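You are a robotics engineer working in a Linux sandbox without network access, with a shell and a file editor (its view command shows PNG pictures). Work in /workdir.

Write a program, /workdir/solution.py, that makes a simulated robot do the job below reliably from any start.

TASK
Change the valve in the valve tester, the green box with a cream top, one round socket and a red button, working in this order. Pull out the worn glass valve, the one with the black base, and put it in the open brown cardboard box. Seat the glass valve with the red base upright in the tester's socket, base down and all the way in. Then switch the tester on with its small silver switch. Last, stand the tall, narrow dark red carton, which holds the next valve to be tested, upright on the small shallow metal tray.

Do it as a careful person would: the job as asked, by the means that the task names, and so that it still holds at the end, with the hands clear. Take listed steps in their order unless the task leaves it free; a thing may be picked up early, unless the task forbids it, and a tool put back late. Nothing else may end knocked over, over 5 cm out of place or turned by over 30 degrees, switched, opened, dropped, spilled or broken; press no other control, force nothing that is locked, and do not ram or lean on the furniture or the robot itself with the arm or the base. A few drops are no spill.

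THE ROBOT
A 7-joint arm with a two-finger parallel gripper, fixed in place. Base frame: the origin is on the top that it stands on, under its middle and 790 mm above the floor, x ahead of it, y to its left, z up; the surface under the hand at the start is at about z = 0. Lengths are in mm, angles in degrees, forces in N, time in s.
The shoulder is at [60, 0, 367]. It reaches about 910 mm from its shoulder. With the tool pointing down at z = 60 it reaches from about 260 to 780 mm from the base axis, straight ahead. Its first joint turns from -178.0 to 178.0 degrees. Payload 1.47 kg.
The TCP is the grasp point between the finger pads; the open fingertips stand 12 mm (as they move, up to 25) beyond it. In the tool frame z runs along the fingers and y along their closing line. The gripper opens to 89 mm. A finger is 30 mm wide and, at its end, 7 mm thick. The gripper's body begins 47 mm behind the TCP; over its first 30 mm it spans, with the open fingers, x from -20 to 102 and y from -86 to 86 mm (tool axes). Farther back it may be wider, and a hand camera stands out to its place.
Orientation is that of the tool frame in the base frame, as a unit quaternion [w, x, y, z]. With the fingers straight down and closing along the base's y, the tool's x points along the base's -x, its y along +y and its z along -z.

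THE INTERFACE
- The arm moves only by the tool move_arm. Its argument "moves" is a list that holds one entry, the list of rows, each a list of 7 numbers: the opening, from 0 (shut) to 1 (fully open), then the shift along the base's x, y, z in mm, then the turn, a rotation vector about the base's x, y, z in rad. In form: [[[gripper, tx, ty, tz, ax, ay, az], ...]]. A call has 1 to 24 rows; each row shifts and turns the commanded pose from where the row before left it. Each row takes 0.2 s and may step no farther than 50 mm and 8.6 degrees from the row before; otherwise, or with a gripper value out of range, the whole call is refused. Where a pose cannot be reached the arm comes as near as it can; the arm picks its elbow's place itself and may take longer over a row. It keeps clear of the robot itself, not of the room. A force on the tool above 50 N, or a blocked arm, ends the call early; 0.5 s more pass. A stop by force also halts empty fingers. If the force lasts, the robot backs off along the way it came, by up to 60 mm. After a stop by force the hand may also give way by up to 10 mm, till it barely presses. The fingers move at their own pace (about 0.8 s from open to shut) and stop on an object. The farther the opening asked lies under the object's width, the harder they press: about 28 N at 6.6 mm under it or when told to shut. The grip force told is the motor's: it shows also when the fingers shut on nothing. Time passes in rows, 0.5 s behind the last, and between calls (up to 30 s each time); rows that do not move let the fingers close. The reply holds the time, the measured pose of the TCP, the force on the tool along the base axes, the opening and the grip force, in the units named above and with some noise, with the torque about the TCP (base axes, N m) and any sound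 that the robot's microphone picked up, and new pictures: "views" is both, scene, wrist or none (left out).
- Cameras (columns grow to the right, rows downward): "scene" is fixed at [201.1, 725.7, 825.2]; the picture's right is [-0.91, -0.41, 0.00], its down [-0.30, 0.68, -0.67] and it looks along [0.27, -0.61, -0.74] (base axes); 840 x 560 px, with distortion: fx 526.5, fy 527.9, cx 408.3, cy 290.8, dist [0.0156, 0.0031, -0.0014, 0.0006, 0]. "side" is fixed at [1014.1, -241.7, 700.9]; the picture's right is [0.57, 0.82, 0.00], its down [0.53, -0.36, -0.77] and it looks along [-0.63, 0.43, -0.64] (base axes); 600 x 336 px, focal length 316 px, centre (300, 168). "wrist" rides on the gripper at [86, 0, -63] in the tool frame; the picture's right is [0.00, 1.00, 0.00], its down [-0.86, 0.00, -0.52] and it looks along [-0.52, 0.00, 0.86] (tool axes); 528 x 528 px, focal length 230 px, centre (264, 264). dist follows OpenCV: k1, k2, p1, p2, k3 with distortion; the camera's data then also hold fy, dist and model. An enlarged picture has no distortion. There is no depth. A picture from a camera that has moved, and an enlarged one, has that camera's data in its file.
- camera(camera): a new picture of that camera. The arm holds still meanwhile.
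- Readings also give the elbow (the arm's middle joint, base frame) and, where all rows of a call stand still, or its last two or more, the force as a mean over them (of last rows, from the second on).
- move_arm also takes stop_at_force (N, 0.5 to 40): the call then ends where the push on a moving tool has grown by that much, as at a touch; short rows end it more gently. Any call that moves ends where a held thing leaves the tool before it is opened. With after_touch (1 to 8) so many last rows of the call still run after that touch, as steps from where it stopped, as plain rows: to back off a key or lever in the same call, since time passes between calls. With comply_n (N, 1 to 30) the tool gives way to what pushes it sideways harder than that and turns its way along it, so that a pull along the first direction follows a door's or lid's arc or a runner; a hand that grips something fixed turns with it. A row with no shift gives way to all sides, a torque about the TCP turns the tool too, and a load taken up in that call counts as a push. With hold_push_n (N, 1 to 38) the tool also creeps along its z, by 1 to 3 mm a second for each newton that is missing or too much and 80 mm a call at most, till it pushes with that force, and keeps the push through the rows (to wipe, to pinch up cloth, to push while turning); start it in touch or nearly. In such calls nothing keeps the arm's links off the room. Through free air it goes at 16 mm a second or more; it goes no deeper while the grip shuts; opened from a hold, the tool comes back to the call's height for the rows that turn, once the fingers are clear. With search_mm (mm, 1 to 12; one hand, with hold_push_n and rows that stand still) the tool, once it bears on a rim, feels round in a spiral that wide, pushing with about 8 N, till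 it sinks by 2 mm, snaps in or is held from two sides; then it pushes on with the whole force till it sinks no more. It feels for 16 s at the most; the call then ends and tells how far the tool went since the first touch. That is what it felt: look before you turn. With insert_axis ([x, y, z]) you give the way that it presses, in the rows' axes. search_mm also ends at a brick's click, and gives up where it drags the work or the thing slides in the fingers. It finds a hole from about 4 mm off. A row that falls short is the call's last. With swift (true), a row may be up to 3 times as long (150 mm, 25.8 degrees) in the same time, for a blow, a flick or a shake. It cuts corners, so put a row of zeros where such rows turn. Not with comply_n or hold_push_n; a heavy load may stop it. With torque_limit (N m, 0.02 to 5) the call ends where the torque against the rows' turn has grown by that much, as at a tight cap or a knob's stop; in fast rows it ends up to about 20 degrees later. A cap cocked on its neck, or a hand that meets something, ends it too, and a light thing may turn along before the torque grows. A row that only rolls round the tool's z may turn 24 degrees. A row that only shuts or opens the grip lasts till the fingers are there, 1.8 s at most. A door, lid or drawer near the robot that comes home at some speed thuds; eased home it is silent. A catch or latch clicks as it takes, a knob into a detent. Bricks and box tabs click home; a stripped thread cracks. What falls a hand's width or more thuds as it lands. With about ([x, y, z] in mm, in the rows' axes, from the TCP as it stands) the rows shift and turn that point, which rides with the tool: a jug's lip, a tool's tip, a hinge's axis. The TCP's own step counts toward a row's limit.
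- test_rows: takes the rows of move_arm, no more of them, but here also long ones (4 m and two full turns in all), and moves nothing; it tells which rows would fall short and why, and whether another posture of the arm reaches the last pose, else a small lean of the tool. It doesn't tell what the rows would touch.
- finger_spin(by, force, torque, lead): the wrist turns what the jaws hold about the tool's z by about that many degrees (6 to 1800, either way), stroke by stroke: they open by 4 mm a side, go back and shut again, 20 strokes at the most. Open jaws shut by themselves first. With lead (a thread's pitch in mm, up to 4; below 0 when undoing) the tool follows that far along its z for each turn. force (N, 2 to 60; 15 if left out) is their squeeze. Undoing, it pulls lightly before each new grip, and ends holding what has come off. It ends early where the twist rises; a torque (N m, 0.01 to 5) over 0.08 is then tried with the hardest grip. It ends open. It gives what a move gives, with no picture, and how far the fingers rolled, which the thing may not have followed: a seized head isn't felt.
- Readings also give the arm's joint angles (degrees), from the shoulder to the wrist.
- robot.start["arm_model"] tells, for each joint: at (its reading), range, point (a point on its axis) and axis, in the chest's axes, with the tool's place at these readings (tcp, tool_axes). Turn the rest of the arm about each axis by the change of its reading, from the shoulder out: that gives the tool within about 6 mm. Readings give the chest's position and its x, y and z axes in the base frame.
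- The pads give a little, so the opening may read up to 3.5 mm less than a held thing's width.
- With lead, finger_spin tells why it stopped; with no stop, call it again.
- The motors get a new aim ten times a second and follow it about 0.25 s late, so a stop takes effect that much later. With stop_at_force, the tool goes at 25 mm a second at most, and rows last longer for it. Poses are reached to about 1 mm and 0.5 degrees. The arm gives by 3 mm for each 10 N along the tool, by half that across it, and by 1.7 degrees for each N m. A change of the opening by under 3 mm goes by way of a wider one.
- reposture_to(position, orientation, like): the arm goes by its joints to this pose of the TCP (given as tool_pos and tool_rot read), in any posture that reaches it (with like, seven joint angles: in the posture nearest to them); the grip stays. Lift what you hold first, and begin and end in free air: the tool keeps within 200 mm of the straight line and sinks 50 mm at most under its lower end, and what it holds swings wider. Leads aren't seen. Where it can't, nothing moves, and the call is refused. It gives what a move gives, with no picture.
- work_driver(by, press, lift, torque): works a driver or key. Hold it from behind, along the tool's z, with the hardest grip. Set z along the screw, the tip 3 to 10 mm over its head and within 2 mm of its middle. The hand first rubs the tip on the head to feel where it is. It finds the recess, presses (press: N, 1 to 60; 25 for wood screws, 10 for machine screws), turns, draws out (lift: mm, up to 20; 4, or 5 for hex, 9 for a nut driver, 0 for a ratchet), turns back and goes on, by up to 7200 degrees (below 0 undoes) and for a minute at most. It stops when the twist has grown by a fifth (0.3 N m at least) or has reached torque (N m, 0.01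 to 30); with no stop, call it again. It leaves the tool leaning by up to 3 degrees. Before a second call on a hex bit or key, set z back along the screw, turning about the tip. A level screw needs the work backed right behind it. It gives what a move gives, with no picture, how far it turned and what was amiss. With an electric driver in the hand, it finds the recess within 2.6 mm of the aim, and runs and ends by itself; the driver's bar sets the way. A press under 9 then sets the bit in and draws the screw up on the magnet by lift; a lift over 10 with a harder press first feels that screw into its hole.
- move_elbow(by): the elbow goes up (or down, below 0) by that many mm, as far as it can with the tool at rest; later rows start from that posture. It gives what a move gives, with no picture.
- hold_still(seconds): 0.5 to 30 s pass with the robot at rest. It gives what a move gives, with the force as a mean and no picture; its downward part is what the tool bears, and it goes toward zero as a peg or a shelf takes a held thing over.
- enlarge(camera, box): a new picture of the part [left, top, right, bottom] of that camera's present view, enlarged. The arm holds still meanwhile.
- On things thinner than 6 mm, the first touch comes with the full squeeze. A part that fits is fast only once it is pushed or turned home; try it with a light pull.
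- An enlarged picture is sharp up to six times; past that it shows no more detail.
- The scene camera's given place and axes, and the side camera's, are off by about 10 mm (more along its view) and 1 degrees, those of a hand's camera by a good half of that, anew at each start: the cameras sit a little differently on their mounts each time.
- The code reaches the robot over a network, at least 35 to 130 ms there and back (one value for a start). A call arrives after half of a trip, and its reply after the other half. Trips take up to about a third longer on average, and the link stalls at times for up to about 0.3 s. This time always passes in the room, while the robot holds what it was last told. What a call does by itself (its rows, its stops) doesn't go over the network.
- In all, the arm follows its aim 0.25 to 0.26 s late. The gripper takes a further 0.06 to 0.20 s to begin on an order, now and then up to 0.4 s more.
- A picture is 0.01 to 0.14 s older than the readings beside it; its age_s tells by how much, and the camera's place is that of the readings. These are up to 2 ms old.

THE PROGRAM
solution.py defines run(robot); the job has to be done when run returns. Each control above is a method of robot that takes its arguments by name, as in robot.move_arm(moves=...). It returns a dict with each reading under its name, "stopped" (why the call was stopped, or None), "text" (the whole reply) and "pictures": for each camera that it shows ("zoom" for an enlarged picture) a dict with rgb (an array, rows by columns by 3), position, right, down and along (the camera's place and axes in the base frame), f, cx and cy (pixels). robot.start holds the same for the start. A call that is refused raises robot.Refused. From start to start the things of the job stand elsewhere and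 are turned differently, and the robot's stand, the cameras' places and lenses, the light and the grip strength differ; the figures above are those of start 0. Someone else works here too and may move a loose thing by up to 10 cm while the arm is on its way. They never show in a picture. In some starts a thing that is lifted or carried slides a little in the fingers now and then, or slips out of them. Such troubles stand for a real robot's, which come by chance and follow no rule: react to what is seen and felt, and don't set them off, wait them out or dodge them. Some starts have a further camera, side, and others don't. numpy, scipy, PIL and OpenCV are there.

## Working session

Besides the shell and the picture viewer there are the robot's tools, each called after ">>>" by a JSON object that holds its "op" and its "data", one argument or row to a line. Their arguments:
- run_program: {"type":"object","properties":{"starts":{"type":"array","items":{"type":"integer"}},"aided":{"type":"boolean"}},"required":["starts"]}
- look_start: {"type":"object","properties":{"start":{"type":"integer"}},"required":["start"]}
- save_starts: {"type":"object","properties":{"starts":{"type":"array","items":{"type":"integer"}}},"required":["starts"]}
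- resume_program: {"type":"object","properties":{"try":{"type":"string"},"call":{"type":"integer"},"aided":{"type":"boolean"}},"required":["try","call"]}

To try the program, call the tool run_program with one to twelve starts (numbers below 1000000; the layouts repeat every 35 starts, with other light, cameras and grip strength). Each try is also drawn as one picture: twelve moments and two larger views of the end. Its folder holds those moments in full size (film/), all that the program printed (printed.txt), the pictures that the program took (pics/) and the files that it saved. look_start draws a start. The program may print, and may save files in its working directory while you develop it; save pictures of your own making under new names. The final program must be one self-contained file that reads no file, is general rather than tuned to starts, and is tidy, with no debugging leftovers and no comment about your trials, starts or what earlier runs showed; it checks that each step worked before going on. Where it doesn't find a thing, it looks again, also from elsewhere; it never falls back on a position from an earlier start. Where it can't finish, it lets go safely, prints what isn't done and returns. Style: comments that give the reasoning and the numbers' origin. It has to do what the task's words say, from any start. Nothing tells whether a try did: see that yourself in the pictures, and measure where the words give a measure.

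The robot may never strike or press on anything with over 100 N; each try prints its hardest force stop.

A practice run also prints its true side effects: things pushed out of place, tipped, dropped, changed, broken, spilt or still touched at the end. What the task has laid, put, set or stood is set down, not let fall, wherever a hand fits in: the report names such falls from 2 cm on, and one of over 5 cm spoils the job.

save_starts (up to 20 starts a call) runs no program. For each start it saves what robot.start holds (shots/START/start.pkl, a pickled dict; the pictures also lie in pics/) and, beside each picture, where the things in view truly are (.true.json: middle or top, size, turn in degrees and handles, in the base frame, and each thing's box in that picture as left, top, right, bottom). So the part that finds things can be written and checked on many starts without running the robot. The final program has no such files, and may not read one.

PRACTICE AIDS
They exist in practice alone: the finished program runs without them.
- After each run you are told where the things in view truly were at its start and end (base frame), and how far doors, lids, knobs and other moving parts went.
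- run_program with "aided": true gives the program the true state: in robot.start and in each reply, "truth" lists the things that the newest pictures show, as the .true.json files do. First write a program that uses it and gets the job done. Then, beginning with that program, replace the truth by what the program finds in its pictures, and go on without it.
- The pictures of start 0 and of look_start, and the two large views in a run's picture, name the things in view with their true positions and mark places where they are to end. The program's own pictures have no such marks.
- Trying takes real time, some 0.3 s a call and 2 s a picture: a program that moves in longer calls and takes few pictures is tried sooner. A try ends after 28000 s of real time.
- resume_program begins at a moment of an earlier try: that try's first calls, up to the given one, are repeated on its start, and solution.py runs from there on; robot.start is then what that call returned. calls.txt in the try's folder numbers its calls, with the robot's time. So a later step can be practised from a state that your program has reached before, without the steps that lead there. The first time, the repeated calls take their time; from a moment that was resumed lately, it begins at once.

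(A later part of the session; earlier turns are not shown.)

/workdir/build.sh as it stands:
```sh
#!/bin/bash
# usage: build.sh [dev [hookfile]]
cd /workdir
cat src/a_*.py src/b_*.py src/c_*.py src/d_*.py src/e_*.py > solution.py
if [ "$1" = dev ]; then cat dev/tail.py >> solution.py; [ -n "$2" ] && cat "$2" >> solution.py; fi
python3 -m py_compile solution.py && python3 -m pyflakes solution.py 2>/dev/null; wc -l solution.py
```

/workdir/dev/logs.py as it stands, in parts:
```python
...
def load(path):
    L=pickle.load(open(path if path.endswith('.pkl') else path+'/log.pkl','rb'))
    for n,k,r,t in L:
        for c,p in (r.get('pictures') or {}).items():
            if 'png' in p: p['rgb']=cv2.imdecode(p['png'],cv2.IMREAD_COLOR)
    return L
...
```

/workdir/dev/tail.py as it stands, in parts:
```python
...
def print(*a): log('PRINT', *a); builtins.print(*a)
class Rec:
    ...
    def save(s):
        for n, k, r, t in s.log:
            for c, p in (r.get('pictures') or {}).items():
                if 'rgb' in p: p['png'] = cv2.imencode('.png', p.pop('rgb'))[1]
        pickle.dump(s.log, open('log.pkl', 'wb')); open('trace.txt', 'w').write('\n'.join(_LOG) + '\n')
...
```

>>> {"op": "run_program", "data": {
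  "starts": [28,29,30,31,32,33,34],
  "aided": false
}}

```text
start 28: the program ran to its end; ended at 354 s after 172 calls; force stops 0; side effects: none; picture: runs/032_start28/film.png
truly, at the start (base frame, mm): power valve middle [805.0, -16.0, 101.0], turned 43.0 degrees; mailing carton middle [615.0, 666.0, 50.0], turned -39.0 degrees; power valve middle [400.0, 422.0, 41.0], turned 65.0 degrees; valve tester socket top [767.0, -17.0, 63.0], turned -135.0 degrees; valve tester power switch middle [788.0, 103.0, 72.0], turned to -0.0 degrees (shut 0.0, open 50.0); boxed power valve middle [637.0, 118.0, 48.0], turned -27.0 degrees; parts tray middle [668.0, 216.0, 7.0], turned 150.0 degrees; fume extractor fan wheel middle [467.0, -311.0, 115.0], turned to 0.0 degrees (shut 0.0, open 360.0); soldering station heat knob middle [563.0, -173.0, 62.0], turned to 0.0 degrees (shut 0.0, open 270.0); fume extractor middle [467.0, -311.0, 101.0], turned -135.0 degrees; jack plug with its wire hooked on middle [270.0, -92.0, 88.0], turned -135.0 degrees; solder wire dispenser middle [406.0, -67.0, 31.0], turned -135.0 degrees; spring vice sprung jaw middle [254.0, -100.0, 77.0], slid to 0.5 (shut 0.0, open 16.0); soldering station power switch middle [612.0, -119.0, 64.0], turned to -0.0 degrees (shut 0.0, open 50.0); fume extractor power switch middle [458.0, -239.0, 17.0], turned to -0.0 degrees (shut 0.0, open 50.0); soldering iron middle [447.0, 48.0, 43.0], turned -135.0 degrees
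truly, at the end (base frame, mm): power valve middle [596.0, 655.0, 47.0], turned 95.0 degrees; mailing carton middle [616.0, 666.0, 50.0], turned -39.0 degrees; power valve middle [768.0, -17.0, 105.0], turned 12.0 degrees; valve tester socket top [767.0, -17.0, 63.0], turned -135.0 degrees; valve tester power switch middle [796.0, 95.0, 72.0], turned to 50.0 degrees (shut 0.0, open 50.0); boxed power valve middle [667.0, 216.0, 50.0], turned -31.0 degrees; parts tray middle [668.0, 216.0, 7.0], turned 150.0 degrees; metronome pendulum catch middle [481.0, 184.0, 202.0], turned to -0.0 degrees (shut 0.0, open 70.0); metronome pendulum middle [476.0, 189.0, 131.0], turned to 0.0 degrees (shut -28.0, open 28.0); metronome middle [507.0, 158.0, 105.0], turned -135.0 degrees; metronome winding key middle [459.0, 106.0, 40.0], turned to -0.0 degrees (shut 0.0, open 360.0); soldering iron middle [447.0, 48.0, 43.0], turned -135.0 degrees; valve tester test button middle [750.0, 71.0, 63.0], slid to -0.0 (shut 0.0, open 2.0); soldering iron cord middle [616.0, -41.0, 11.0]; soldering station power switch middle [612.0, -119.0, 64.0], turned to -0.0 degrees (shut 0.0, open 50.0); solder wire dispenser middle [406.0, -67.0, 31.0], turned -135.0 degrees
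truly, parts that move: valve tester power switch turns from 0 (shut) to 50 (open) degrees: -0 at the start, -0 to 50 on the way, 50 at the end; fume extractor fan wheel turns from 0 (shut) to 360 (open) degrees: 0 at the start, 0 to 0 on the way, 0 at the end; soldering station heat knob turns from 0 (shut) to 270 (open) degrees: 0 at the start, 0 to 0 on the way, 0 at the end; spring vice sprung jaw slides from 0 (shut) to 16 (open) mm: 0.5 at the start, 0.5 to 0.5 on the way, 0.5 at the end; soldering station power switch turns from 0 (shut) to 50 (open) degrees: -0 at the start, -0 to -0 on the way, -0 at the end; fume extractor power switch turns from 0 (shut) to 50 (open) degrees: -0 at the start, -0 to -0 on the way, -0 at the end; metronome pendulum catch turns from 0 (shut) to 70 (open) degrees: -0 at the start, -0 to -0 on the way, -0 at the end; metronome pendulum turns from -28 (shut) to 28 (open) degrees: 0 at the start, 0 to 0 on the way, 0 at the end
Trying again: the hand has no room at the metal tray
All steps are done.

start 29: the program ran to its end; ended at 244 s after 127 calls; force stops 0; side effects: none; picture: runs/032_start29/film.png
truly, at the start (base frame, mm): power valve middle [658.0, -88.0, 101.0], turned -179.0 degrees; mailing carton middle [474.0, 507.0, 50.0], turned 134.0 degrees; power valve middle [631.0, 51.0, 41.0], turned -55.0 degrees; valve tester socket top [697.0, -88.0, 63.0], turned -135.0 degrees; valve tester power switch middle [717.0, 32.0, 72.0], turned to -0.0 degrees (shut 0.0, open 50.0); boxed power valve middle [563.0, 173.0, 48.0], turned -61.0 degrees; parts tray middle [549.0, 6.0, 7.0], turned -43.0 degrees; metronome pendulum catch middle [410.0, 113.0, 202.0], turned to -0.0 degrees (shut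 0.0, open 70.0); metronome pendulum middle [405.0, 118.0, 131.0], turned to 0.0 degrees (shut -28.0, open 28.0); metronome middle [436.0, 88.0, 105.0], turned -135.0 degrees; metronome winding key middle [389.0, 35.0, 40.0], turned to -0.0 degrees (shut 0.0, open 360.0); soldering iron middle [377.0, -23.0, 43.0], turned -135.0 degrees; valve tester test button middle [679.0, 0.0, 63.0], slid to -0.0 (shut 0.0, open 2.0); radio microphone pack middle [615.0, 255.0, 28.0], turned -135.0 degrees; soldering iron cord middle [545.0, -112.0, 11.0]; radio microphone pack middle [562.0, 308.0, 28.0], turned -135.0 degrees
truly, at the end (base frame, mm): power valve middle [477.0, 499.0, 47.0], turned -137.0 degrees; mailing carton middle [474.0, 507.0, 50.0], turned 134.0 degrees; power valve middle [699.0, -88.0, 105.0], turned -48.0 degrees; valve tester socket top [697.0, -88.0, 63.0], turned -135.0 degrees; valve tester power switch middle [725.0, 25.0, 72.0], turned to 50.0 degrees (shut 0.0, open 50.0); boxed power valve middle [549.0, 5.0, 50.0], turned -129.0 degrees; parts tray middle [549.0, 6.0, 7.0], turned -43.0 degrees; metronome pendulum catch middle [410.0, 113.0, 202.0], turned to -0.0 degrees (shut 0.0, open 70.0); metronome pendulum middle [405.0, 118.0, 131.0], turned to 0.0 degrees (shut -28.0, open 28.0); soldering iron middle [377.0, -23.0, 43.0], turned -135.0 degrees; metronome middle [436.0, 88.0, 105.0], turned -135.0 degrees; metronome winding key middle [389.0, 35.0, 40.0], turned to -0.0 degrees (shut 0.0, open 360.0); soldering station power switch middle [541.0, -190.0, 64.0], turned to -0.0 degrees (shut 0.0, open 50.0); solder wire dispenser middle [336.0, -138.0, 31.0], turned -135.0 degrees; soldering station heat knob middle [492.0, -244.0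, 62.0], turned to 0.0 degrees (shut 0.0, open 270.0); soldering iron cord middle [545.0, -112.0, 11.0]
truly, parts that move: valve tester power switch turns from 0 (shut) to 50 (open) degrees: -0 at the start, -0 to 50 on the way, 50 at the end; metronome pendulum catch turns from 0 (shut) to 70 (open) degrees: -0 at the start, -0 to -0 on the way, -0 at the end; metronome pendulum turns from -28 (shut) to 28 (open) degrees: 0 at the start, 0 to 0 on the way, 0 at the end; metronome winding key turns from 0 (shut) to 360 (open) degrees: -0 at the start, -0 to -0 on the way, -0 at the end; valve tester test button slides from 0 (shut) to 2 (open) mm: -0 at the start, -0 to -0 on the way, -0 at the end; soldering station power switch turns from 0 (shut) to 50 (open) degrees: -0 at the start, -0 to -0 on the way, -0 at the end; soldering station heat knob turns from 0 (shut) to 270 (open) degrees: 0 at the start, 0 to 0 on the way, 0 at the end; battery meter test button slides from 0 (shut) to 2 (open) mm: -0 at the start, -0 to -0 on the way, -0 at the end
All steps are done.

start 30: the program ran to its end; ended at 242 s after 124 calls; force stops 0; side effects: none; picture: runs/032_start30/film.png
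truly, at the start (base frame, mm): power valve middle [767.0, -18.0, 105.0], turned -45.0 degrees; mailing carton middle [463.0, 451.0, 50.0], turned -137.0 degrees; power valve middle [407.0, 246.0, 41.0], turned -81.0 degrees; valve tester socket top [767.0, -18.0, 63.0], turned -135.0 degrees; valve tester power switch middle [788.0, 103.0, 72.0], turned to -0.0 degrees (shut 0.0, open 50.0); boxed power valve middle [598.0, 314.0, 48.0], turned -93.0 degrees; parts tray middle [646.0, 127.0, 7.0], turned -142.0 degrees; metronome pendulum catch middle [481.0, 184.0, 202.0], turned to -0.0 degrees (shut 0.0, open 70.0); metronome pendulum middle [476.0, 189.0, 131.0], turned to 0.0 degrees (shut -28.0, open 28.0); metronome middle [507.0, 158.0, 105.0], turned -135.0 degrees; metronome winding key middle [459.0, 106.0, 40.0], turned to -0.0 degrees (shut 0.0, open 360.0); soldering iron middle [447.0, 48.0, 43.0], turned -135.0 degrees; jack plug with its wire hooked on middle [270.0, -92.0, 88.0], turned -135.0 degrees; spring vice sprung jaw middle [254.0, -100.0, 77.0], slid to 0.5 (shut 0.0, open 16.0); solder wire dispenser middle [406.0, -67.0, 31.0], turned -135.0 degrees; soldering station power switch middle [612.0, -120.0, 64.0], turned to -0.0 degrees (shut 0.0, open 50.0)
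truly, at the end (base frame, mm): power valve middle [462.0, 446.0, 47.0], turned 79.0 degrees; mailing carton middle [463.0, 451.0, 50.0], turned -137.0 degrees; power valve middle [768.0, -18.0, 105.0], turned -84.0 degrees; valve tester socket top [767.0, -18.0, 63.0], turned -135.0 degrees; valve tester power switch middle [796.0, 95.0, 72.0], turned to 50.0 degrees (shut 0.0, open 50.0); boxed power valve middle [647.0, 128.0, 50.0], turned -148.0 degrees; parts tray middle [646.0, 127.0, 7.0], turned -142.0 degrees; metronome pendulum catch middle [481.0, 184.0, 202.0], turned to -0.0 degrees (shut 0.0, open 70.0); metronome pendulum middle [476.0, 189.0, 131.0], turned to 0.0 degrees (shut -28.0, open 28.0); metronome middle [507.0, 158.0, 105.0], turned -135.0 degrees; metronome winding key middle [459.0, 106.0, 40.0], turned to -0.0 degrees (shut 0.0, open 360.0); soldering iron middle [447.0, 48.0, 43.0], turned -135.0 degrees; valve tester test button middle [750.0, 71.0, 63.0], slid to -0.0 (shut 0.0, open 2.0); soldering iron cord middle [616.0, -41.0, 11.0]; soldering station power switch middle [612.0, -120.0, 64.0], turned to -0.0 degrees (shut 0.0, open 50.0); solder wire dispenser middle [406.0, -67.0, 31.0], turned -135.0 degrees
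truly, parts that move: valve tester power switch turns from 0 (shut) to 50 (open) degrees: -0 at the start, -0 to 50 on the way, 50 at the end; metronome pendulum catch turns from 0 (shut) to 70 (open) degrees: -0 at the start, -0 to -0 on the way, -0 at the end; metronome pendulum turns from -28 (shut) to 28 (open) degrees: 0 at the start, 0 to 0 on the way, 0 at the end; metronome winding key turns from 0 (shut) to 360 (open) degrees: -0 at the start, -0 to -0 on the way, -0 at the end; spring vice sprung jaw slides from 0 (shut) to 16 (open) mm: 0.5 at the start, 0.5 to 0.5 on the way, 0.5 at the end; soldering station power switch turns from 0 (shut) to 50 (open) degrees: -0 at the start, -0 to -0 on the way, -0 at the end; soldering station heat knob turns from 0 (shut) to 270 (open) degrees: 0 at the start, 0 to 0 on the way, 0 at the end; battery meter test button slides from 0 (shut) to 2 (open) mm: -0 at the start, -0 to -0 on the way, -0 at the end
All steps are done.

start 31: the program ran to its end; ended at 247 s after 121 calls; force stops 0; side effects: none; picture: runs/032_start31/film.png
truly, at the start (base frame, mm): power valve middle [697.0, -88.0, 105.0], turned -45.0 degrees; mailing carton middle [530.0, 564.0, 50.0], turned -9.0 degrees; power valve middle [303.0, 248.0, 41.0], turned 14.0 degrees; valve tester socket top [697.0, -88.0, 63.0], turned -135.0 degrees; valve tester power switch middle [717.0, 32.0, 72.0], turned to -0.0 degrees (shut 0.0, open 50.0); boxed power valve middle [411.0, 217.0, 48.0], turned 175.0 degrees; parts tray middle [552.0, 17.0, 7.0], turned -61.0 degrees; metronome pendulum catch middle [410.0, 113.0, 202.0], turned to -0.0 degrees (shut 0.0, open 70.0); metronome pendulum middle [405.0, 118.0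, 131.0], turned to 0.0 degrees (shut -28.0, open 28.0); metronome middle [436.0, 88.0, 105.0], turned -135.0 degrees; metronome winding key middle [389.0, 35.0, 40.0], turned to -0.0 degrees (shut 0.0, open 360.0); soldering iron middle [377.0, -23.0, 43.0], turned -135.0 degrees; solder wire dispenser middle [336.0, -138.0, 31.0], turned -135.0 degrees; jack plug with its wire hooked on middle [200.0, -163.0, 88.0], turned -135.0 degrees; soldering station power switch middle [541.0, -190.0, 64.0], turned to -0.0 degrees (shut 0.0, open 50.0); spring vice sprung jaw middle [183.0, -171.0, 77.0], slid to 0.5 (shut 0.0, open 16.0)
truly, at the end (base frame, mm): power valve middle [534.0, 566.0, 47.0], turned 41.0 degrees; mailing carton middle [530.0, 564.0, 50.0], turned -9.0 degrees; power valve middle [699.0, -88.0, 105.0], turned -30.0 degrees; valve tester socket top [697.0, -88.0, 63.0], turned -135.0 degrees; valve tester power switch middle [725.0, 25.0, 72.0], turned to 50.0 degrees (shut 0.0, open 50.0); boxed power valve middle [552.0, 17.0, 50.0], turned 122.0 degrees; parts tray middle [552.0, 17.0, 7.0], turned -61.0 degrees; metronome pendulum catch middle [410.0, 113.0, 202.0], turned to -0.0 degrees (shut 0.0, open 70.0); metronome pendulum middle [405.0, 118.0, 131.0], turned to 0.0 degrees (shut -28.0, open 28.0); metronome middle [436.0, 88.0, 105.0], turned -135.0 degrees; valve tester test button middle [679.0, 0.0, 63.0], slid to -0.0 (shut 0.0, open 2.0); radio microphone pack middle [615.0, 255.0, 28.0], turned -135.0 degrees; metronome winding key middle [389.0, 35.0, 40.0], turned to -0.0 degrees (shut 0.0, open 360.0); battery meter test button middle [689.0, 194.0, 29.0], slid to -0.0 (shut 0.0, open 2.0); radio microphone pack middle [562.0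, 308.0, 28.0], turned -135.0 degrees; soldering iron middle [377.0, -23.0, 43.0], turned -135.0 degrees
truly, parts that move: valve tester power switch turns from 0 (shut) to 50 (open) degrees: -0 at the start, -0 to 50 on the way, 50 at the end; metronome pendulum catch turns from 0 (shut) to 70 (open) degrees: -0 at the start, -0 to -0 on the way, -0 at the end; metronome pendulum turns from -28 (shut) to 28 (open) degrees: 0 at the start, 0 to 0 on the way, 0 at the end; metronome winding key turns from 0 (shut) to 360 (open) degrees: -0 at the start, -0 to -0 on the way, -0 at the end; soldering station power switch turns from 0 (shut) to 50 (open) degrees: -0 at the start, -0 to -0 on the way, -0 at the end; spring vice sprung jaw slides from 0 (shut) to 16 (open) mm: 0.5 at the start, 0.5 to 0.5 on the way, 0.5 at the end; soldering station heat knob turns from 0 (shut) to 270 (open) degrees: 0 at the start, 0 to 0 on the way, 0 at the end; valve tester test button slides from 0 (shut) to 2 (open) mm: -0 at the start, -0 to -0 on the way, -0 at the end
All steps are done.

start 32: the program ran to its end; ended at 236 s after 117 calls; force stops 0; side effects: none; picture: runs/032_start32/film.png
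truly, at the start (base frame, mm): power valve middle [697.0, -88.0, 105.0], turned -45.0 degrees; mailing carton middle [549.0, 603.0, 50.0], turned 44.0 degrees; power valve middle [441.0, 313.0, 41.0], turned 88.0 degrees; valve tester socket top [697.0, -88.0, 63.0], turned -135.0 degrees; valve tester power switch middle [717.0, 32.0, 72.0], turned to -0.0 degrees (shut 0.0, open 50.0); boxed power valve middle [397.0, 226.0, 48.0], turned -57.0 degrees; parts tray middle [655.0, 125.0, 7.0], turned -42.0 degrees; metronome pendulum catch middle [410.0, 113.0, 202.0], turned to -0.0 degrees (shut 0.0, open 70.0); metronome pendulum middle [405.0, 118.0, 131.0], turned to 0.0 degrees (shut -28.0, open 28.0); metronome middle [436.0, 87.0, 105.0], turned -135.0 degrees; metronome winding key middle [389.0, 35.0, 40.0], turned to -0.0 degrees (shut 0.0, open 360.0); soldering iron middle [377.0, -23.0, 43.0], turned -135.0 degrees; solder wire dispenser middle [336.0, -138.0, 31.0], turned -135.0 degrees; jack plug with its wire hooked on middle [200.0, -163.0, 88.0], turned -135.0 degrees; soldering station power switch middle [541.0, -190.0, 64.0], turned to -0.0 degrees (shut 0.0, open 50.0); spring vice sprung jaw middle [183.0, -171.0, 77.0], slid to 0.5 (shut 0.0, open 16.0)
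truly, at the end (base frame, mm): power valve middle [535.0, 607.0, 47.0], turned 75.0 degrees; mailing carton middle [549.0, 603.0, 50.0], turned 44.0 degrees; power valve middle [698.0, -89.0, 105.0], turned 11.0 degrees; valve tester socket top [697.0, -88.0, 63.0], turned -135.0 degrees; valve tester power switch middle [725.0, 24.0, 72.0], turned to 50.0 degrees (shut 0.0, open 50.0); boxed power valve middle [656.0, 124.0, 50.0], turned -38.0 degrees; parts tray middle [656.0, 125.0, 7.0], turned -42.0 degrees; metronome pendulum catch middle [410.0, 113.0, 202.0], turned to -0.0 degrees (shut 0.0, open 70.0); metronome pendulum middle [405.0, 118.0, 131.0], turned to 0.0 degrees (shut -28.0, open 28.0); metronome middle [436.0, 87.0, 105.0], turned -135.0 degrees; valve tester test button middle [679.0, 0.0, 63.0], slid to -0.0 (shut 0.0, open 2.0); radio microphone pack middle [615.0, 255.0, 28.0], turned -135.0 degrees; metronome winding key middle [389.0, 35.0, 40.0], turned to -0.0 degrees (shut 0.0, open 360.0); battery meter test button middle [689.0, 194.0, 29.0], slid to -0.0 (shut 0.0, open 2.0); radio microphone pack middle [562.0, 308.0, 28.0], turned -135.0 degrees; soldering iron middle [377.0, -23.0, 43.0], turned -135.0 degrees
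truly, parts that move: valve tester power switch turns from 0 (shut) to 50 (open) degrees: -0 at the start, -0 to 50 on the way, 50 at the end; metronome pendulum catch turns from 0 (shut) to 70 (open) degrees: -0 at the start, -0 to -0 on the way, -0 at the end; metronome pendulum turns from -28 (shut) to 28 (open) degrees: 0 at the start, 0 to 0 on the way, 0 at the end; metronome winding key turns from 0 (shut) to 360 (open) degrees: -0 at the start, -0 to -0 on the way, -0 at the end; soldering station power switch turns from 0 (shut) to 50 (open) degrees: -0 at the start, -0 to -0 on the way, -0 at the end; spring vice sprung jaw slides from 0 (shut) to 16 (open) mm: 0.5 at the start, 0.5 to 0.5 on the way, 0.5 at the end; soldering station heat knob turns from 0 (shut) to 270 (open) degrees: 0 at the start, 0 to 0 on the way, 0 at the end; valve tester test button slides from 0 (shut) to 2 (open) mm: -0 at the start, -0 to -0 on the way, -0 at the end
All steps are done.

start 33: the program ran to its end; ended at 233 s after 123 calls; force stops 0; side effects: none; picture: runs/032_start33/film.png
truly, at the start (base frame, mm): power valve middle [697.0, -88.0, 105.0], turned -45.0 degrees; mailing carton middle [309.0, 366.0, 50.0], turned -150.0 degrees; power valve middle [550.0, 38.0, 41.0], turned -174.0 degrees; valve tester socket top [697.0, -88.0, 63.0], turned -135.0 degrees; valve tester power switch middle [717.0, 32.0, 72.0], turned to -0.0 degrees (shut 0.0, open 50.0); boxed power valve middle [495.0, 238.0, 48.0], turned -158.0 degrees; parts tray middle [655.0, 125.0, 7.0], turned -42.0 degrees; metronome pendulum catch middle [410.0, 113.0, 202.0], turned to -0.0 degrees (shut 0.0, open 70.0); metronome pendulum middle [405.0,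 118.0, 131.0], turned to 0.0 degrees (shut -28.0, open 28.0); radio microphone pack middle [562.0, 308.0, 28.0], turned -135.0 degrees; metronome middle [436.0, 88.0, 105.0], turned -135.0 degrees; radio microphone pack middle [615.0, 255.0, 28.0], turned -135.0 degrees; radio microphone pack middle [612.0, 357.0, 28.0], turned -135.0 degrees; radio microphone pack middle [665.0, 304.0, 28.0], turned -135.0 degrees; metronome winding key middle [389.0, 35.0, 40.0], turned to -0.0 degrees (shut 0.0, open 360.0); battery meter test button middle [689.0, 194.0, 29.0], slid to -0.0 (shut 0.0, open 2.0)
truly, at the end (base frame, mm): power valve middle [304.0, 366.0, 47.0], turned 68.0 degrees; mailing carton middle [309.0, 366.0, 50.0], turned -150.0 degrees; power valve middle [698.0, -88.0, 105.0], turned 174.0 degrees; valve tester socket top [697.0, -88.0, 63.0], turned -135.0 degrees; valve tester power switch middle [725.0, 25.0, 72.0], turned to 50.0 degrees (shut 0.0, open 50.0); boxed power valve middle [656.0, 127.0, 50.0], turned -128.0 degrees; parts tray middle [655.0, 125.0, 7.0], turned -42.0 degrees; metronome pendulum catch middle [410.0, 113.0, 202.0], turned to -0.0 degrees (shut 0.0, open 70.0); metronome pendulum middle [405.0, 118.0, 131.0], turned to 0.0 degrees (shut -28.0, open 28.0); metronome middle [436.0, 88.0, 105.0], turned -135.0 degrees; valve tester test button middle [679.0, 0.0, 63.0], slid to -0.0 (shut 0.0, open 2.0); radio microphone pack middle [615.0, 255.0, 28.0], turned -135.0 degrees; metronome winding key middle [389.0, 35.0, 40.0], turned to -0.0 degrees (shut 0.0, open 360.0); battery meter test button middle [689.0, 194.0, 29.0], slid to -0.0 (shut 0.0, open 2.0); radio microphone pack middle [562.0, 308.0, 28.0], turned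 -135.0 degrees; soldering iron middle [377.0, -23.0, 43.0], turned -135.0 degrees
truly, parts that move: valve tester power switch turns from 0 (shut) to 50 (open) degrees: -0 at the start, -0 to 50 on the way, 50 at the end; metronome pendulum catch turns from 0 (shut) to 70 (open) degrees: -0 at the start, -0 to -0 on the way, -0 at the end; metronome pendulum turns from -28 (shut) to 28 (open) degrees: 0 at the start, 0 to 0 on the way, 0 at the end; metronome winding key turns from 0 (shut) to 360 (open) degrees: -0 at the start, -0 to -0 on the way, -0 at the end; battery meter test button slides from 0 (shut) to 2 (open) mm: -0 at the start, -0 to -0 on the way, -0 at the end; soldering station power switch turns from 0 (shut) to 50 (open) degrees: -0 at the start, -0 to -0 on the way, -0 at the end; soldering station heat knob turns from 0 (shut) to 270 (open) degrees: 0 at the start, 0 to 0 on the way, 0 at the end; valve tester test button slides from 0 (shut) to 2 (open) mm: -0 at the start, -0 to -0 on the way, -0 at the end
All steps are done.

start 34: the program ran to its end; ended at 254 s after 129 calls; force stops 0; side effects: none; picture: runs/032_start34/film.png
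truly, at the start (base frame, mm): power valve middle [699.0, -125.0, 101.0], turned -155.0 degrees; mailing carton middle [359.0, 410.0, 50.0], turned -103.0 degrees; power valve middle [350.0, 147.0, 41.0], turned -138.0 degrees; valve tester socket top [697.0, -88.0, 63.0], turned -135.0 degrees; valve tester power switch middle [717.0, 32.0, 72.0], turned to -0.0 degrees (shut 0.0, open 50.0); boxed power valve middle [492.0, 176.0, 48.0], turned 127.0 degrees; parts tray middle [611.0, 103.0, 7.0], turned 129.0 degrees; metronome pendulum catch middle [410.0, 113.0, 202.0], turned to -0.0 degrees (shut 0.0, open 70.0); metronome pendulum middle [405.0, 118.0, 131.0], turned to 0.0 degrees (shut -28.0, open 28.0); radio microphone pack middle [562.0, 308.0, 28.0], turned -135.0 degrees; metronome middle [436.0, 88.0, 105.0], turned -135.0 degrees; radio microphone pack middle [612.0, 357.0, 28.0], turned -135.0 degrees
truly, at the end (base frame, mm): power valve middle [372.0, 403.0, 47.0], turned -34.0 degrees; mailing carton middle [359.0, 410.0, 50.0], turned -103.0 degrees; power valve middle [698.0, -88.0, 105.0], turned -72.0 degrees; valve tester socket top [697.0, -88.0, 63.0], turned -135.0 degrees; valve tester power switch middle [725.0, 25.0, 72.0], turned to 50.0 degrees (shut 0.0, open 50.0); boxed power valve middle [611.0, 105.0, 50.0], turned 131.0 degrees; parts tray middle [611.0, 103.0, 7.0], turned 129.0 degrees; metronome pendulum catch middle [410.0, 113.0, 202.0], turned to -0.0 degrees (shut 0.0, open 70.0); metronome pendulum middle [405.0, 118.0, 131.0], turned to 0.0 degrees (shut -28.0, open 28.0); metronome middle [436.0, 88.0, 105.0], turned -135.0 degrees; valve tester test button middle [679.0, 0.0, 63.0], slid to -0.0 (shut 0.0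, open 2.0); radio microphone pack middle [615.0, 255.0, 28.0], turned -135.0 degrees; battery meter test button middle [689.0, 194.0, 29.0], slid to -0.0 (shut 0.0, open 2.0); radio microphone pack middle [562.0, 308.0, 28.0], turned -135.0 degrees; soldering iron middle [377.0, -23.0, 43.0], turned -135.0 degrees; radio microphone pack middle [665.0, 304.0, 28.0], turned -135.0 degrees
truly, parts that move: valve tester power switch turns from 0 (shut) to 50 (open) degrees: -0 at the start, -0 to 50 on the way, 50 at the end; metronome pendulum catch turns from 0 (shut) to 70 (open) degrees: -0 at the start, -0 to -0 on the way, -0 at the end; metronome pendulum turns from -28 (shut) to 28 (open) degrees: 0 at the start, 0 to 0 on the way, 0 at the end; metronome winding key turns from 0 (shut) to 360 (open) degrees: -0 at the start, -0 to -0 on the way, -0 at the end; soldering station power switch turns from 0 (shut) to 50 (open) degrees: -0 at the start, -0 to -0 on the way, -0 at the end; soldering station heat knob turns from 0 (shut) to 270 (open) degrees: 0 at the start, 0 to 0 on the way, 0 at the end; valve tester test button slides from 0 (shut) to 2 (open) mm: -0 at the start, -0 to -0 on the way, -0 at the end; battery meter test button slides from 0 (shut) to 2 (open) mm: -0 at the start, -0 to -0 on the way, -0 at the end
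All steps are done.
```

```bash
cd /workdir; python3 - <<'E'
from PIL import Image
import glob, json, numpy as np
rows=[]
for run,lo,hi in (("031_start26",137,195),("032_start28",125,200)):
    fs=[f for f in sorted(glob.glob(f"runs/{run}/pics/*_wrist.png")) if lo<=int(f.split('/')[-1][:3])<=hi]
    print(run,[f.split('/')[-1][:3] for f in fs])
    for f in fs:
        j=json.load(open(f.replace('.png','.json')))
        print('  ',f.split('/')[-1][:3],np.round(j.get('position')),np.round(j.get('along'),2))
    rows.append(fs)
W=Image.new("RGB",(5*330,4*330))
for r,fs in enumerate(rows):
    pick=fs[:5]+fs[-4:]
    for i,f in enumerate(pick):
        W.paste(Image.open(f).resize((330,330)),((i%5)*330,(2*r+i//5)*330))
W.save("tmp/tray_retries.png")
E
```

```text
031_start26 ['137', '145', '146', '149', '162', '164', '166', '168', '170', '173', '178', '186', '187', '195']
   137 [661.  12. 144.] [-0.13  0.33 -0.93]
   145 [696. 240. 237.] [-0.2  -0.31 -0.93]
   146 [696. 240. 237.] [-0.2  -0.31 -0.93]
   149 [513. 368. 203.] [-0.08 -0.07 -0.99]
   162 [464. 321. 295.] [-0.07 -0.05 -1.  ]
   164 [413. 383. 294.] [-0.09 -0.1  -0.99]
   166 [380. 313. 305.] [ 0.09  0.1  -0.99]
   168 [436. 243. 344.] [ 0.11  0.08 -0.99]
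   170 [513. 256. 291.] [-0.12 -0.06 -0.99]
   173 [538. 385. 214.] [-0.28 -0.23 -0.93]
   178 [537. 385. 145.] [-0.28 -0.23 -0.93]
   186 [719. 137. 237.] [-0.3   0.2  -0.93]
   187 [719. 137. 237.] [-0.3   0.2  -0.93]
   195 [717. 136. 236.] [-0.3   0.2  -0.93]
032_start28 ['131', '133', '139', '146', '147', '151', '161', '163', '165', '168', '170', '172', '177', '184', '185', '195']
   131 [708.  16. 291.] [-0.19 -0.   -0.98]
   133 [698.  81. 215.] [-0.31  0.18 -0.93]
   139 [702.  83. 144.] [-0.32  0.18 -0.93]
   146 [705. 281. 236.] [-0.19 -0.31 -0.93]
   147 [705. 281. 236.] [-0.19 -0.31 -0.93]
   151 [568. 468. 203.] [-0.05 -0.04 -1.  ]
   161 [558. 260. 336.] [-0.07 -0.04 -1.  ]
   163 [522. 333. 294.] [-0.11 -0.07 -0.99]
   165 [475. 266. 344.] [ 0.11  0.07 -0.99]
   168 [516. 187. 346.] [ 0.12  0.05 -0.99]
   170 [595. 191. 295.] [-0.12 -0.04 -0.99]
   172 [658. 265. 215.] [-0.36  0.08 -0.93]
   177 [656. 265. 145.] [-0.36  0.08 -0.93]
   184 [732. 180. 239.] [-0.3   0.18 -0.94]
   185 [732. 180. 239.] [-0.3   0.18 -0.94]
   195 [732. 178. 237.] [-0.31  0.18 -0.93]
```

View /workdir/tmp/tray_retries.png

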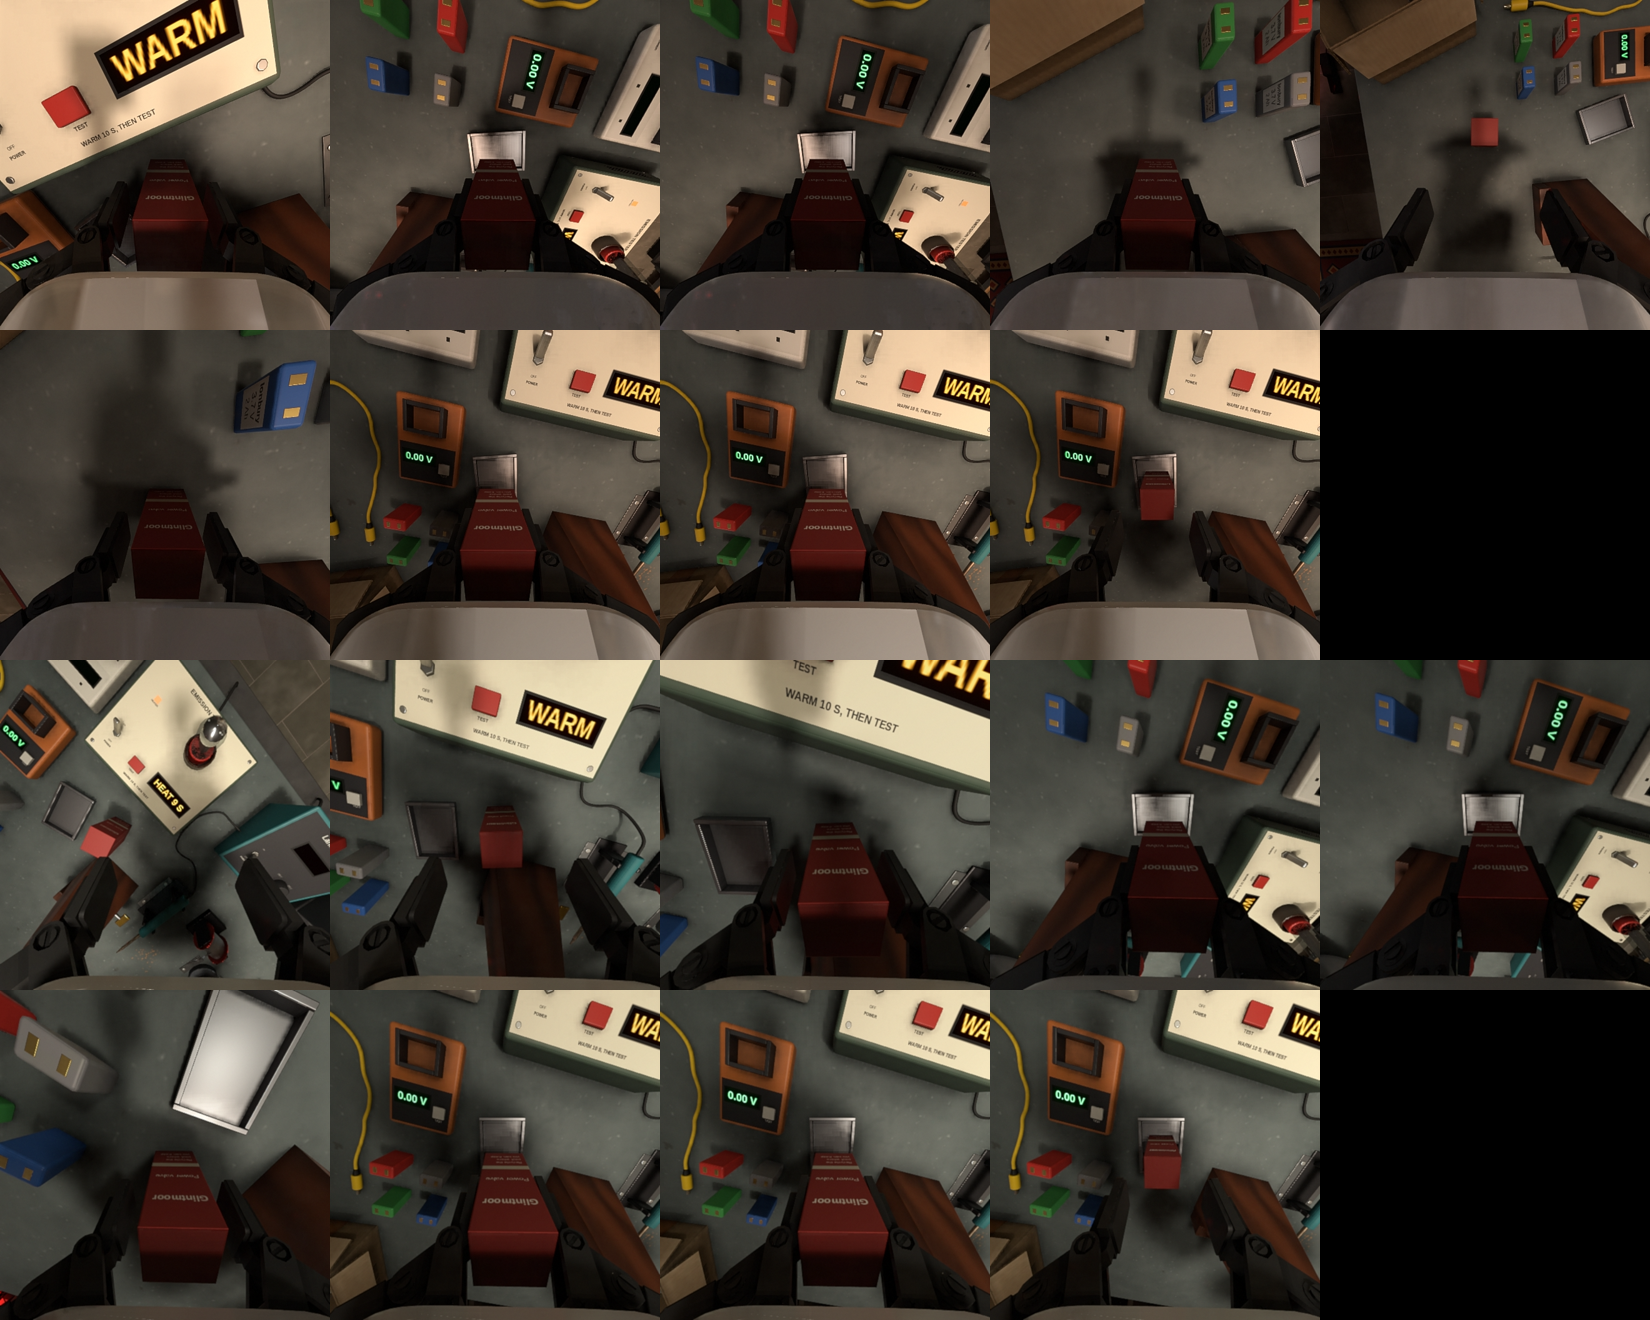

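```bash
cd /workdir; cp solution.py tmp/final_031.py; rm -rf tmp/src_031; cp -r src tmp/src_031; ./build.sh dev; cat dev/tail.py
```

```text
1744 solution.py


# ======== DEV ONLY
import pickle, time, traceback, builtins
np.set_printoptions(precision=1, suppress=True, linewidth=200)
_LOG = []
def log(*a): _LOG.append(' '.join(str(x) for x in a))
def print(*a): log('PRINT', *a); builtins.print(*a)
class Rec:
    def __init__(s, robot): s.r = robot; s.start = robot.start; s.Refused = robot.Refused; s.log = [('start', {}, robot.start, 'start')]; s.stack = ['']; s.truth = robot.start.get('truth', []); s.clock = 0
    def __getattr__(s, n):
        def f(**k):
            r = getattr(s.r, n)(**k); s.log.append((n, k, r, s.stack[-1])); s.clock = r.get('clock', s.clock)
            if r.get('pictures'): s.truth = r.get('truth', [])
            if r.get('stopped'): log('    STOP', len(s.log) - 1, r['stopped'][:90], r.get('tool_pos'), r.get('force'), r.get('width'))
            snd = [l for l in r.get('text', '').split('\n') if 'heard' in l]
            if snd: log('    SOUND', len(s.log) - 1, snd)
            return r
        return f
    def save(s):
        for n, k, r, t in s.log:
            for c, p in (r.get('pictures') or {}).items():
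                if 'rgb' in p: p['png'] = cv2.imencode('.png', p.pop('rgb'))[1]
        pickle.dump(s.log, open('log.pkl', 'wb')); open('trace.txt', 'w').write('\n'.join(_LOG) + '\n')
_TN = {'Box': 'mailing carton', 'Carton': 'boxed power valve', 'Tray': 'parts tray', 'RedValve': 'power valve', 'WornValve': 'power valve', 'Tester': 'valve tester socket'}
def _fmt(x, rb=None):
    if isinstance(x, type): return x.__name__
    if isinstance(x, Thing):
        o = '%s%s y%.0f t%.0f' % (type(x).__name__, x.foot, x.yaw, np.degrees(np.arccos(np.clip(x.axes[2, 2], -1, 1))))
        c = [t for t in (rb.truth if rb else []) if t['name'] == _TN.get(type(x).__name__)]
        if c:
            m = x.at(Tester.SOCKET) if isinstance(x, Tester) else x.middle
            t = min(c, key=lambda t: np.linalg.norm(np.array(t.get('centre', t.get('top'))) - m)); o += ' err%s tt%s' % (m - t.get('centre', t.get('top')), t.get('tilt'))
        return o
    if isinstance(x, tuple): return '(' + ', '.join(_fmt(y, rb) for y in x) + ')'
    if isinstance(x, (float, np.floating)): return '%.2f' % x
    if isinstance(x, (Plan, View, list)): return type(x).__name__
    return str(x)
def _trace(rb, cls, name, quiet=False, after=None):
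    f = getattr(cls, name)
    def g(self, *a, **k):
        tag = name + ''.join('_' + x.__name__ for x in a[:1] if isinstance(x, type)); rb.stack.append(tag); t = time.process_time(); i = len(rb.log); out = '!'
        try:
            out = f(self, *a, **k); return out
        finally:
            rb.stack.pop()
            if not quiet: log('[%d-%d t%.0f c%.1f] %s(%s) -> %s %s' % (i, len(rb.log) - 1, rb.clock, time.process_time() - t, name, ', '.join(_fmt(x) for x in a), _fmt(out, rb), after(self, *a) if after else ''))
    setattr(cls, name, g)
_run = run
def run(robot):
    rb = Rec(robot); t0 = time.time()
    for n in ('survey', 'recognise', 'confirm', 'plan_take', 'take', 'put', 'switch_on', 'back_off'): _trace(rb, Job, n)
    for n in ('look_at', 'need'): _trace(rb, Job, n, quiet=True)
    _trace(rb, Job, 'check_grip', after=lambda j: _fmt(j.arm.held.out_of(j.arm.place, j.arm.axes), rb) if j.arm.held else '')
    _trace(rb, Job, 'lower', after=lambda j, p, pl: '%s gap %.0f' % (j.arm.place - p[:3], j.room.clearance(p[None], hand_spheres(50))[0]))
    ft = Thing.fitted
    def fitted(self, views, *a, **k):
        r = ft(self, views, *a, **k)
        if rb.stack[-1].startswith(('confirm', 'recog')) and (len(views) == 1 or r[1] > .3): log('      fit %.2f' % r[1], _fmt(r[0], rb))
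        if rb.stack[-1] == 'check_grip': _G.append(r)
        if len(_G) == 18: b = max(_G, key=lambda x: x[1]); log('      grip first %.2f best %.2f' % (_G[0][1], b[1]), _fmt(b[0], rb)); _G.clear()
        return r
    _G = []; Thing.fitted = fitted
    on = Tester.is_on
    def is_on(self, view): log('      display %.2f' % (np.nanpercentile(view.sample(brightness, self.at(self.DISPLAY)), 90) - np.nanmedian(view.sample(brightness, self.at(self.DISPLAY + [0, 23, 0]))))); return on(self, view)
    Tester.is_on = is_on
    if 'HOOK' in globals(): HOOK(rb)
    try: _run(rb)
    except Exception: log(traceback.format_exc()); builtins.print(traceback.format_exc()[-900:])
    finally: log('real %.0f clock %.0f' % (time.time() - t0, rb.clock)); rb.save()
```

>>> {"op": "run_program", "data": {
  "starts": [26,28],
  "aided": true
}}

```text
start 26: the program ran to its end; ended at 247 s after 122 calls; force stops 0; side effects: none; picture: runs/033_start26/film.png
truly, at the start (base frame, mm): power valve middle [732.0, -53.0, 105.0], turned -45.0 degrees; mailing carton middle [560.0, 600.0, 50.0], turned 156.0 degrees; power valve middle [401.0, 336.0, 41.0], turned -107.0 degrees; valve tester socket top [732.0, -53.0, 63.0], turned -135.0 degrees; valve tester power switch middle [753.0, 68.0, 72.0], turned to -0.0 degrees (shut 0.0, open 50.0); boxed power valve middle [633.0, 80.0, 48.0], turned 111.0 degrees; parts tray middle [658.0, 178.0, 7.0], turned -30.0 degrees; fume extractor fan wheel middle [432.0, -346.0, 115.0], turned to 0.0 degrees (shut 0.0, open 360.0); soldering station heat knob middle [527.0, -209.0, 62.0], turned to 0.0 degrees (shut 0.0, open 270.0); fume extractor middle [431.0, -346.0, 101.0], turned -135.0 degrees; jack plug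 with its wire hooked on middle [235.0, -128.0, 88.0], turned -135.0 degrees; spring vice sprung jaw middle [218.0, -135.0, 77.0], slid to 0.5 (shut 0.0, open 16.0); solder wire dispenser middle [371.0, -102.0, 31.0], turned -135.0 degrees; soldering station power switch middle [577.0, -155.0, 64.0], turned to -0.0 degrees (shut 0.0, open 50.0); fume extractor power switch middle [423.0, -274.0, 17.0], turned to -0.0 degrees (shut 0.0, open 50.0); cable tag printer power switch middle [281.0, -411.0, 87.0], turned to -0.0 degrees (shut 0.0, open 50.0)
truly, at the end (base frame, mm): power valve middle [556.0, 571.0, 47.0], turned 48.0 degrees; mailing carton middle [561.0, 600.0, 50.0], turned 156.0 degrees; power valve middle [733.0, -51.0, 105.0], turned -156.0 degrees; valve tester socket top [732.0, -53.0, 63.0], turned -135.0 degrees; valve tester power switch middle [760.0, 60.0, 72.0], turned to 50.0 degrees (shut 0.0, open 50.0); boxed power valve middle [656.0, 179.0, 50.0], turned -123.0 degrees; parts tray middle [658.0, 178.0, 7.0], turned -30.0 degrees; metronome pendulum catch middle [446.0, 148.0, 202.0], turned to -0.0 degrees (shut 0.0, open 70.0); metronome pendulum middle [440.0, 154.0, 131.0], turned to 0.0 degrees (shut -28.0, open 28.0); metronome middle [471.0, 123.0, 105.0], turned -135.0 degrees; metronome winding key middle [424.0, 71.0, 40.0], turned to -0.0 degrees (shut 0.0, open 360.0); soldering iron middle [412.0, 13.0, 43.0], turned -135.0 degrees; valve tester test button middle [714.0, 36.0, 63.0], slid to -0.0 (shut 0.0, open 2.0); radio microphone pack middle [650.0, 290.0, 28.0], turned -135.0 degrees; battery meter test button middle [724.0, 229.0, 29.0], slid to -0.0 (shut 0.0, open 2.0); radio microphone pack middle [597.0, 343.0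, 28.0], turned -135.0 degrees
truly, parts that move: valve tester power switch turns from 0 (shut) to 50 (open) degrees: -0 at the start, -0 to 50 on the way, 50 at the end; fume extractor fan wheel turns from 0 (shut) to 360 (open) degrees: 0 at the start, 0 to 0 on the way, 0 at the end; soldering station heat knob turns from 0 (shut) to 270 (open) degrees: 0 at the start, 0 to 0 on the way, 0 at the end; spring vice sprung jaw slides from 0 (shut) to 16 (open) mm: 0.5 at the start, 0.5 to 0.5 on the way, 0.5 at the end; soldering station power switch turns from 0 (shut) to 50 (open) degrees: -0 at the start, -0 to -0 on the way, -0 at the end; fume extractor power switch turns from 0 (shut) to 50 (open) degrees: -0 at the start, -0 to -0 on the way, -0 at the end; cable tag printer power switch turns from 0 (shut) to 50 (open) degrees: -0 at the start, -0 to -0 on the way, -0 at the end; metronome pendulum catch turns from 0 (shut) to 70 (open) degrees: -0 at the start, -0 to -0 on the way, -0 at the end
All steps are done.

start 28: the program ran to its end; ended at 348 s after 168 calls; force stops 0; side effects: none; picture: runs/033_start28/film.png
truly, at the start (base frame, mm): power valve middle [805.0, -16.0, 101.0], turned 43.0 degrees; mailing carton middle [615.0, 666.0, 50.0], turned -39.0 degrees; power valve middle [400.0, 422.0, 41.0], turned 65.0 degrees; valve tester socket top [767.0, -17.0, 63.0], turned -135.0 degrees; valve tester power switch middle [788.0, 103.0, 72.0], turned to -0.0 degrees (shut 0.0, open 50.0); boxed power valve middle [637.0, 118.0, 48.0], turned -27.0 degrees; parts tray middle [668.0, 216.0, 7.0], turned 150.0 degrees; fume extractor fan wheel middle [467.0, -311.0, 115.0], turned to 0.0 degrees (shut 0.0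, open 360.0); soldering station heat knob middle [563.0, -173.0, 62.0], turned to 0.0 degrees (shut 0.0, open 270.0); fume extractor middle [467.0, -311.0, 101.0], turned -135.0 degrees; jack plug with its wire hooked on middle [270.0, -92.0, 88.0], turned -135.0 degrees; solder wire dispenser middle [406.0, -67.0, 31.0], turned -135.0 degrees; spring vice sprung jaw middle [254.0, -100.0, 77.0], slid to 0.5 (shut 0.0, open 16.0); soldering station power switch middle [612.0, -119.0, 64.0], turned to -0.0 degrees (shut 0.0, open 50.0); fume extractor power switch middle [458.0, -239.0, 17.0], turned to -0.0 degrees (shut 0.0, open 50.0); soldering iron middle [447.0, 48.0, 43.0], turned -135.0 degrees
truly, at the end (base frame, mm): power valve middle [597.0, 657.0, 47.0], turned 95.0 degrees; mailing carton middle [615.0, 666.0, 50.0], turned -39.0 degrees; power valve middle [768.0, -18.0, 105.0], turned 12.0 degrees; valve tester socket top [767.0, -17.0, 63.0], turned -135.0 degrees; valve tester power switch middle [796.0, 95.0, 72.0], turned to 50.0 degrees (shut 0.0, open 50.0); boxed power valve middle [668.0, 216.0, 50.0], turned -31.0 degrees; parts tray middle [668.0, 216.0, 7.0], turned 150.0 degrees; metronome pendulum catch middle [481.0, 184.0, 202.0], turned to -0.0 degrees (shut 0.0, open 70.0); metronome pendulum middle [476.0, 189.0, 131.0], turned to 0.0 degrees (shut -28.0, open 28.0); metronome middle [507.0, 158.0, 105.0], turned -135.0 degrees; metronome winding key middle [459.0, 106.0, 40.0], turned to -0.0 degrees (shut 0.0, open 360.0); soldering iron middle [447.0, 48.0, 43.0], turned -135.0 degrees; valve tester test button middle [750.0, 71.0, 63.0], slid to -0.0 (shut 0.0, open 2.0); soldering iron cord middle [616.0, -41.0, 11.0]; soldering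 station power switch middle [612.0, -119.0, 64.0], turned to -0.0 degrees (shut 0.0, open 50.0); solder wire dispenser middle [406.0, -67.0, 31.0], turned -135.0 degrees
truly, parts that move: valve tester power switch turns from 0 (shut) to 50 (open) degrees: -0 at the start, -0 to 50 on the way, 50 at the end; fume extractor fan wheel turns from 0 (shut) to 360 (open) degrees: 0 at the start, 0 to 0 on the way, 0 at the end; soldering station heat knob turns from 0 (shut) to 270 (open) degrees: 0 at the start, 0 to 0 on the way, 0 at the end; spring vice sprung jaw slides from 0 (shut) to 16 (open) mm: 0.5 at the start, 0.5 to 0.5 on the way, 0.5 at the end; soldering station power switch turns from 0 (shut) to 50 (open) degrees: -0 at the start, -0 to -0 on the way, -0 at the end; fume extractor power switch turns from 0 (shut) to 50 (open) degrees: -0 at the start, -0 to -0 on the way, -0 at the end; metronome pendulum catch turns from 0 (shut) to 70 (open) degrees: -0 at the start, -0 to -0 on the way, -0 at the end; metronome pendulum turns from -28 (shut) to 28 (open) degrees: 0 at the start, 0 to 0 on the way, 0 at the end
Trying again: the hand has no room at the metal tray
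All steps are done.
```

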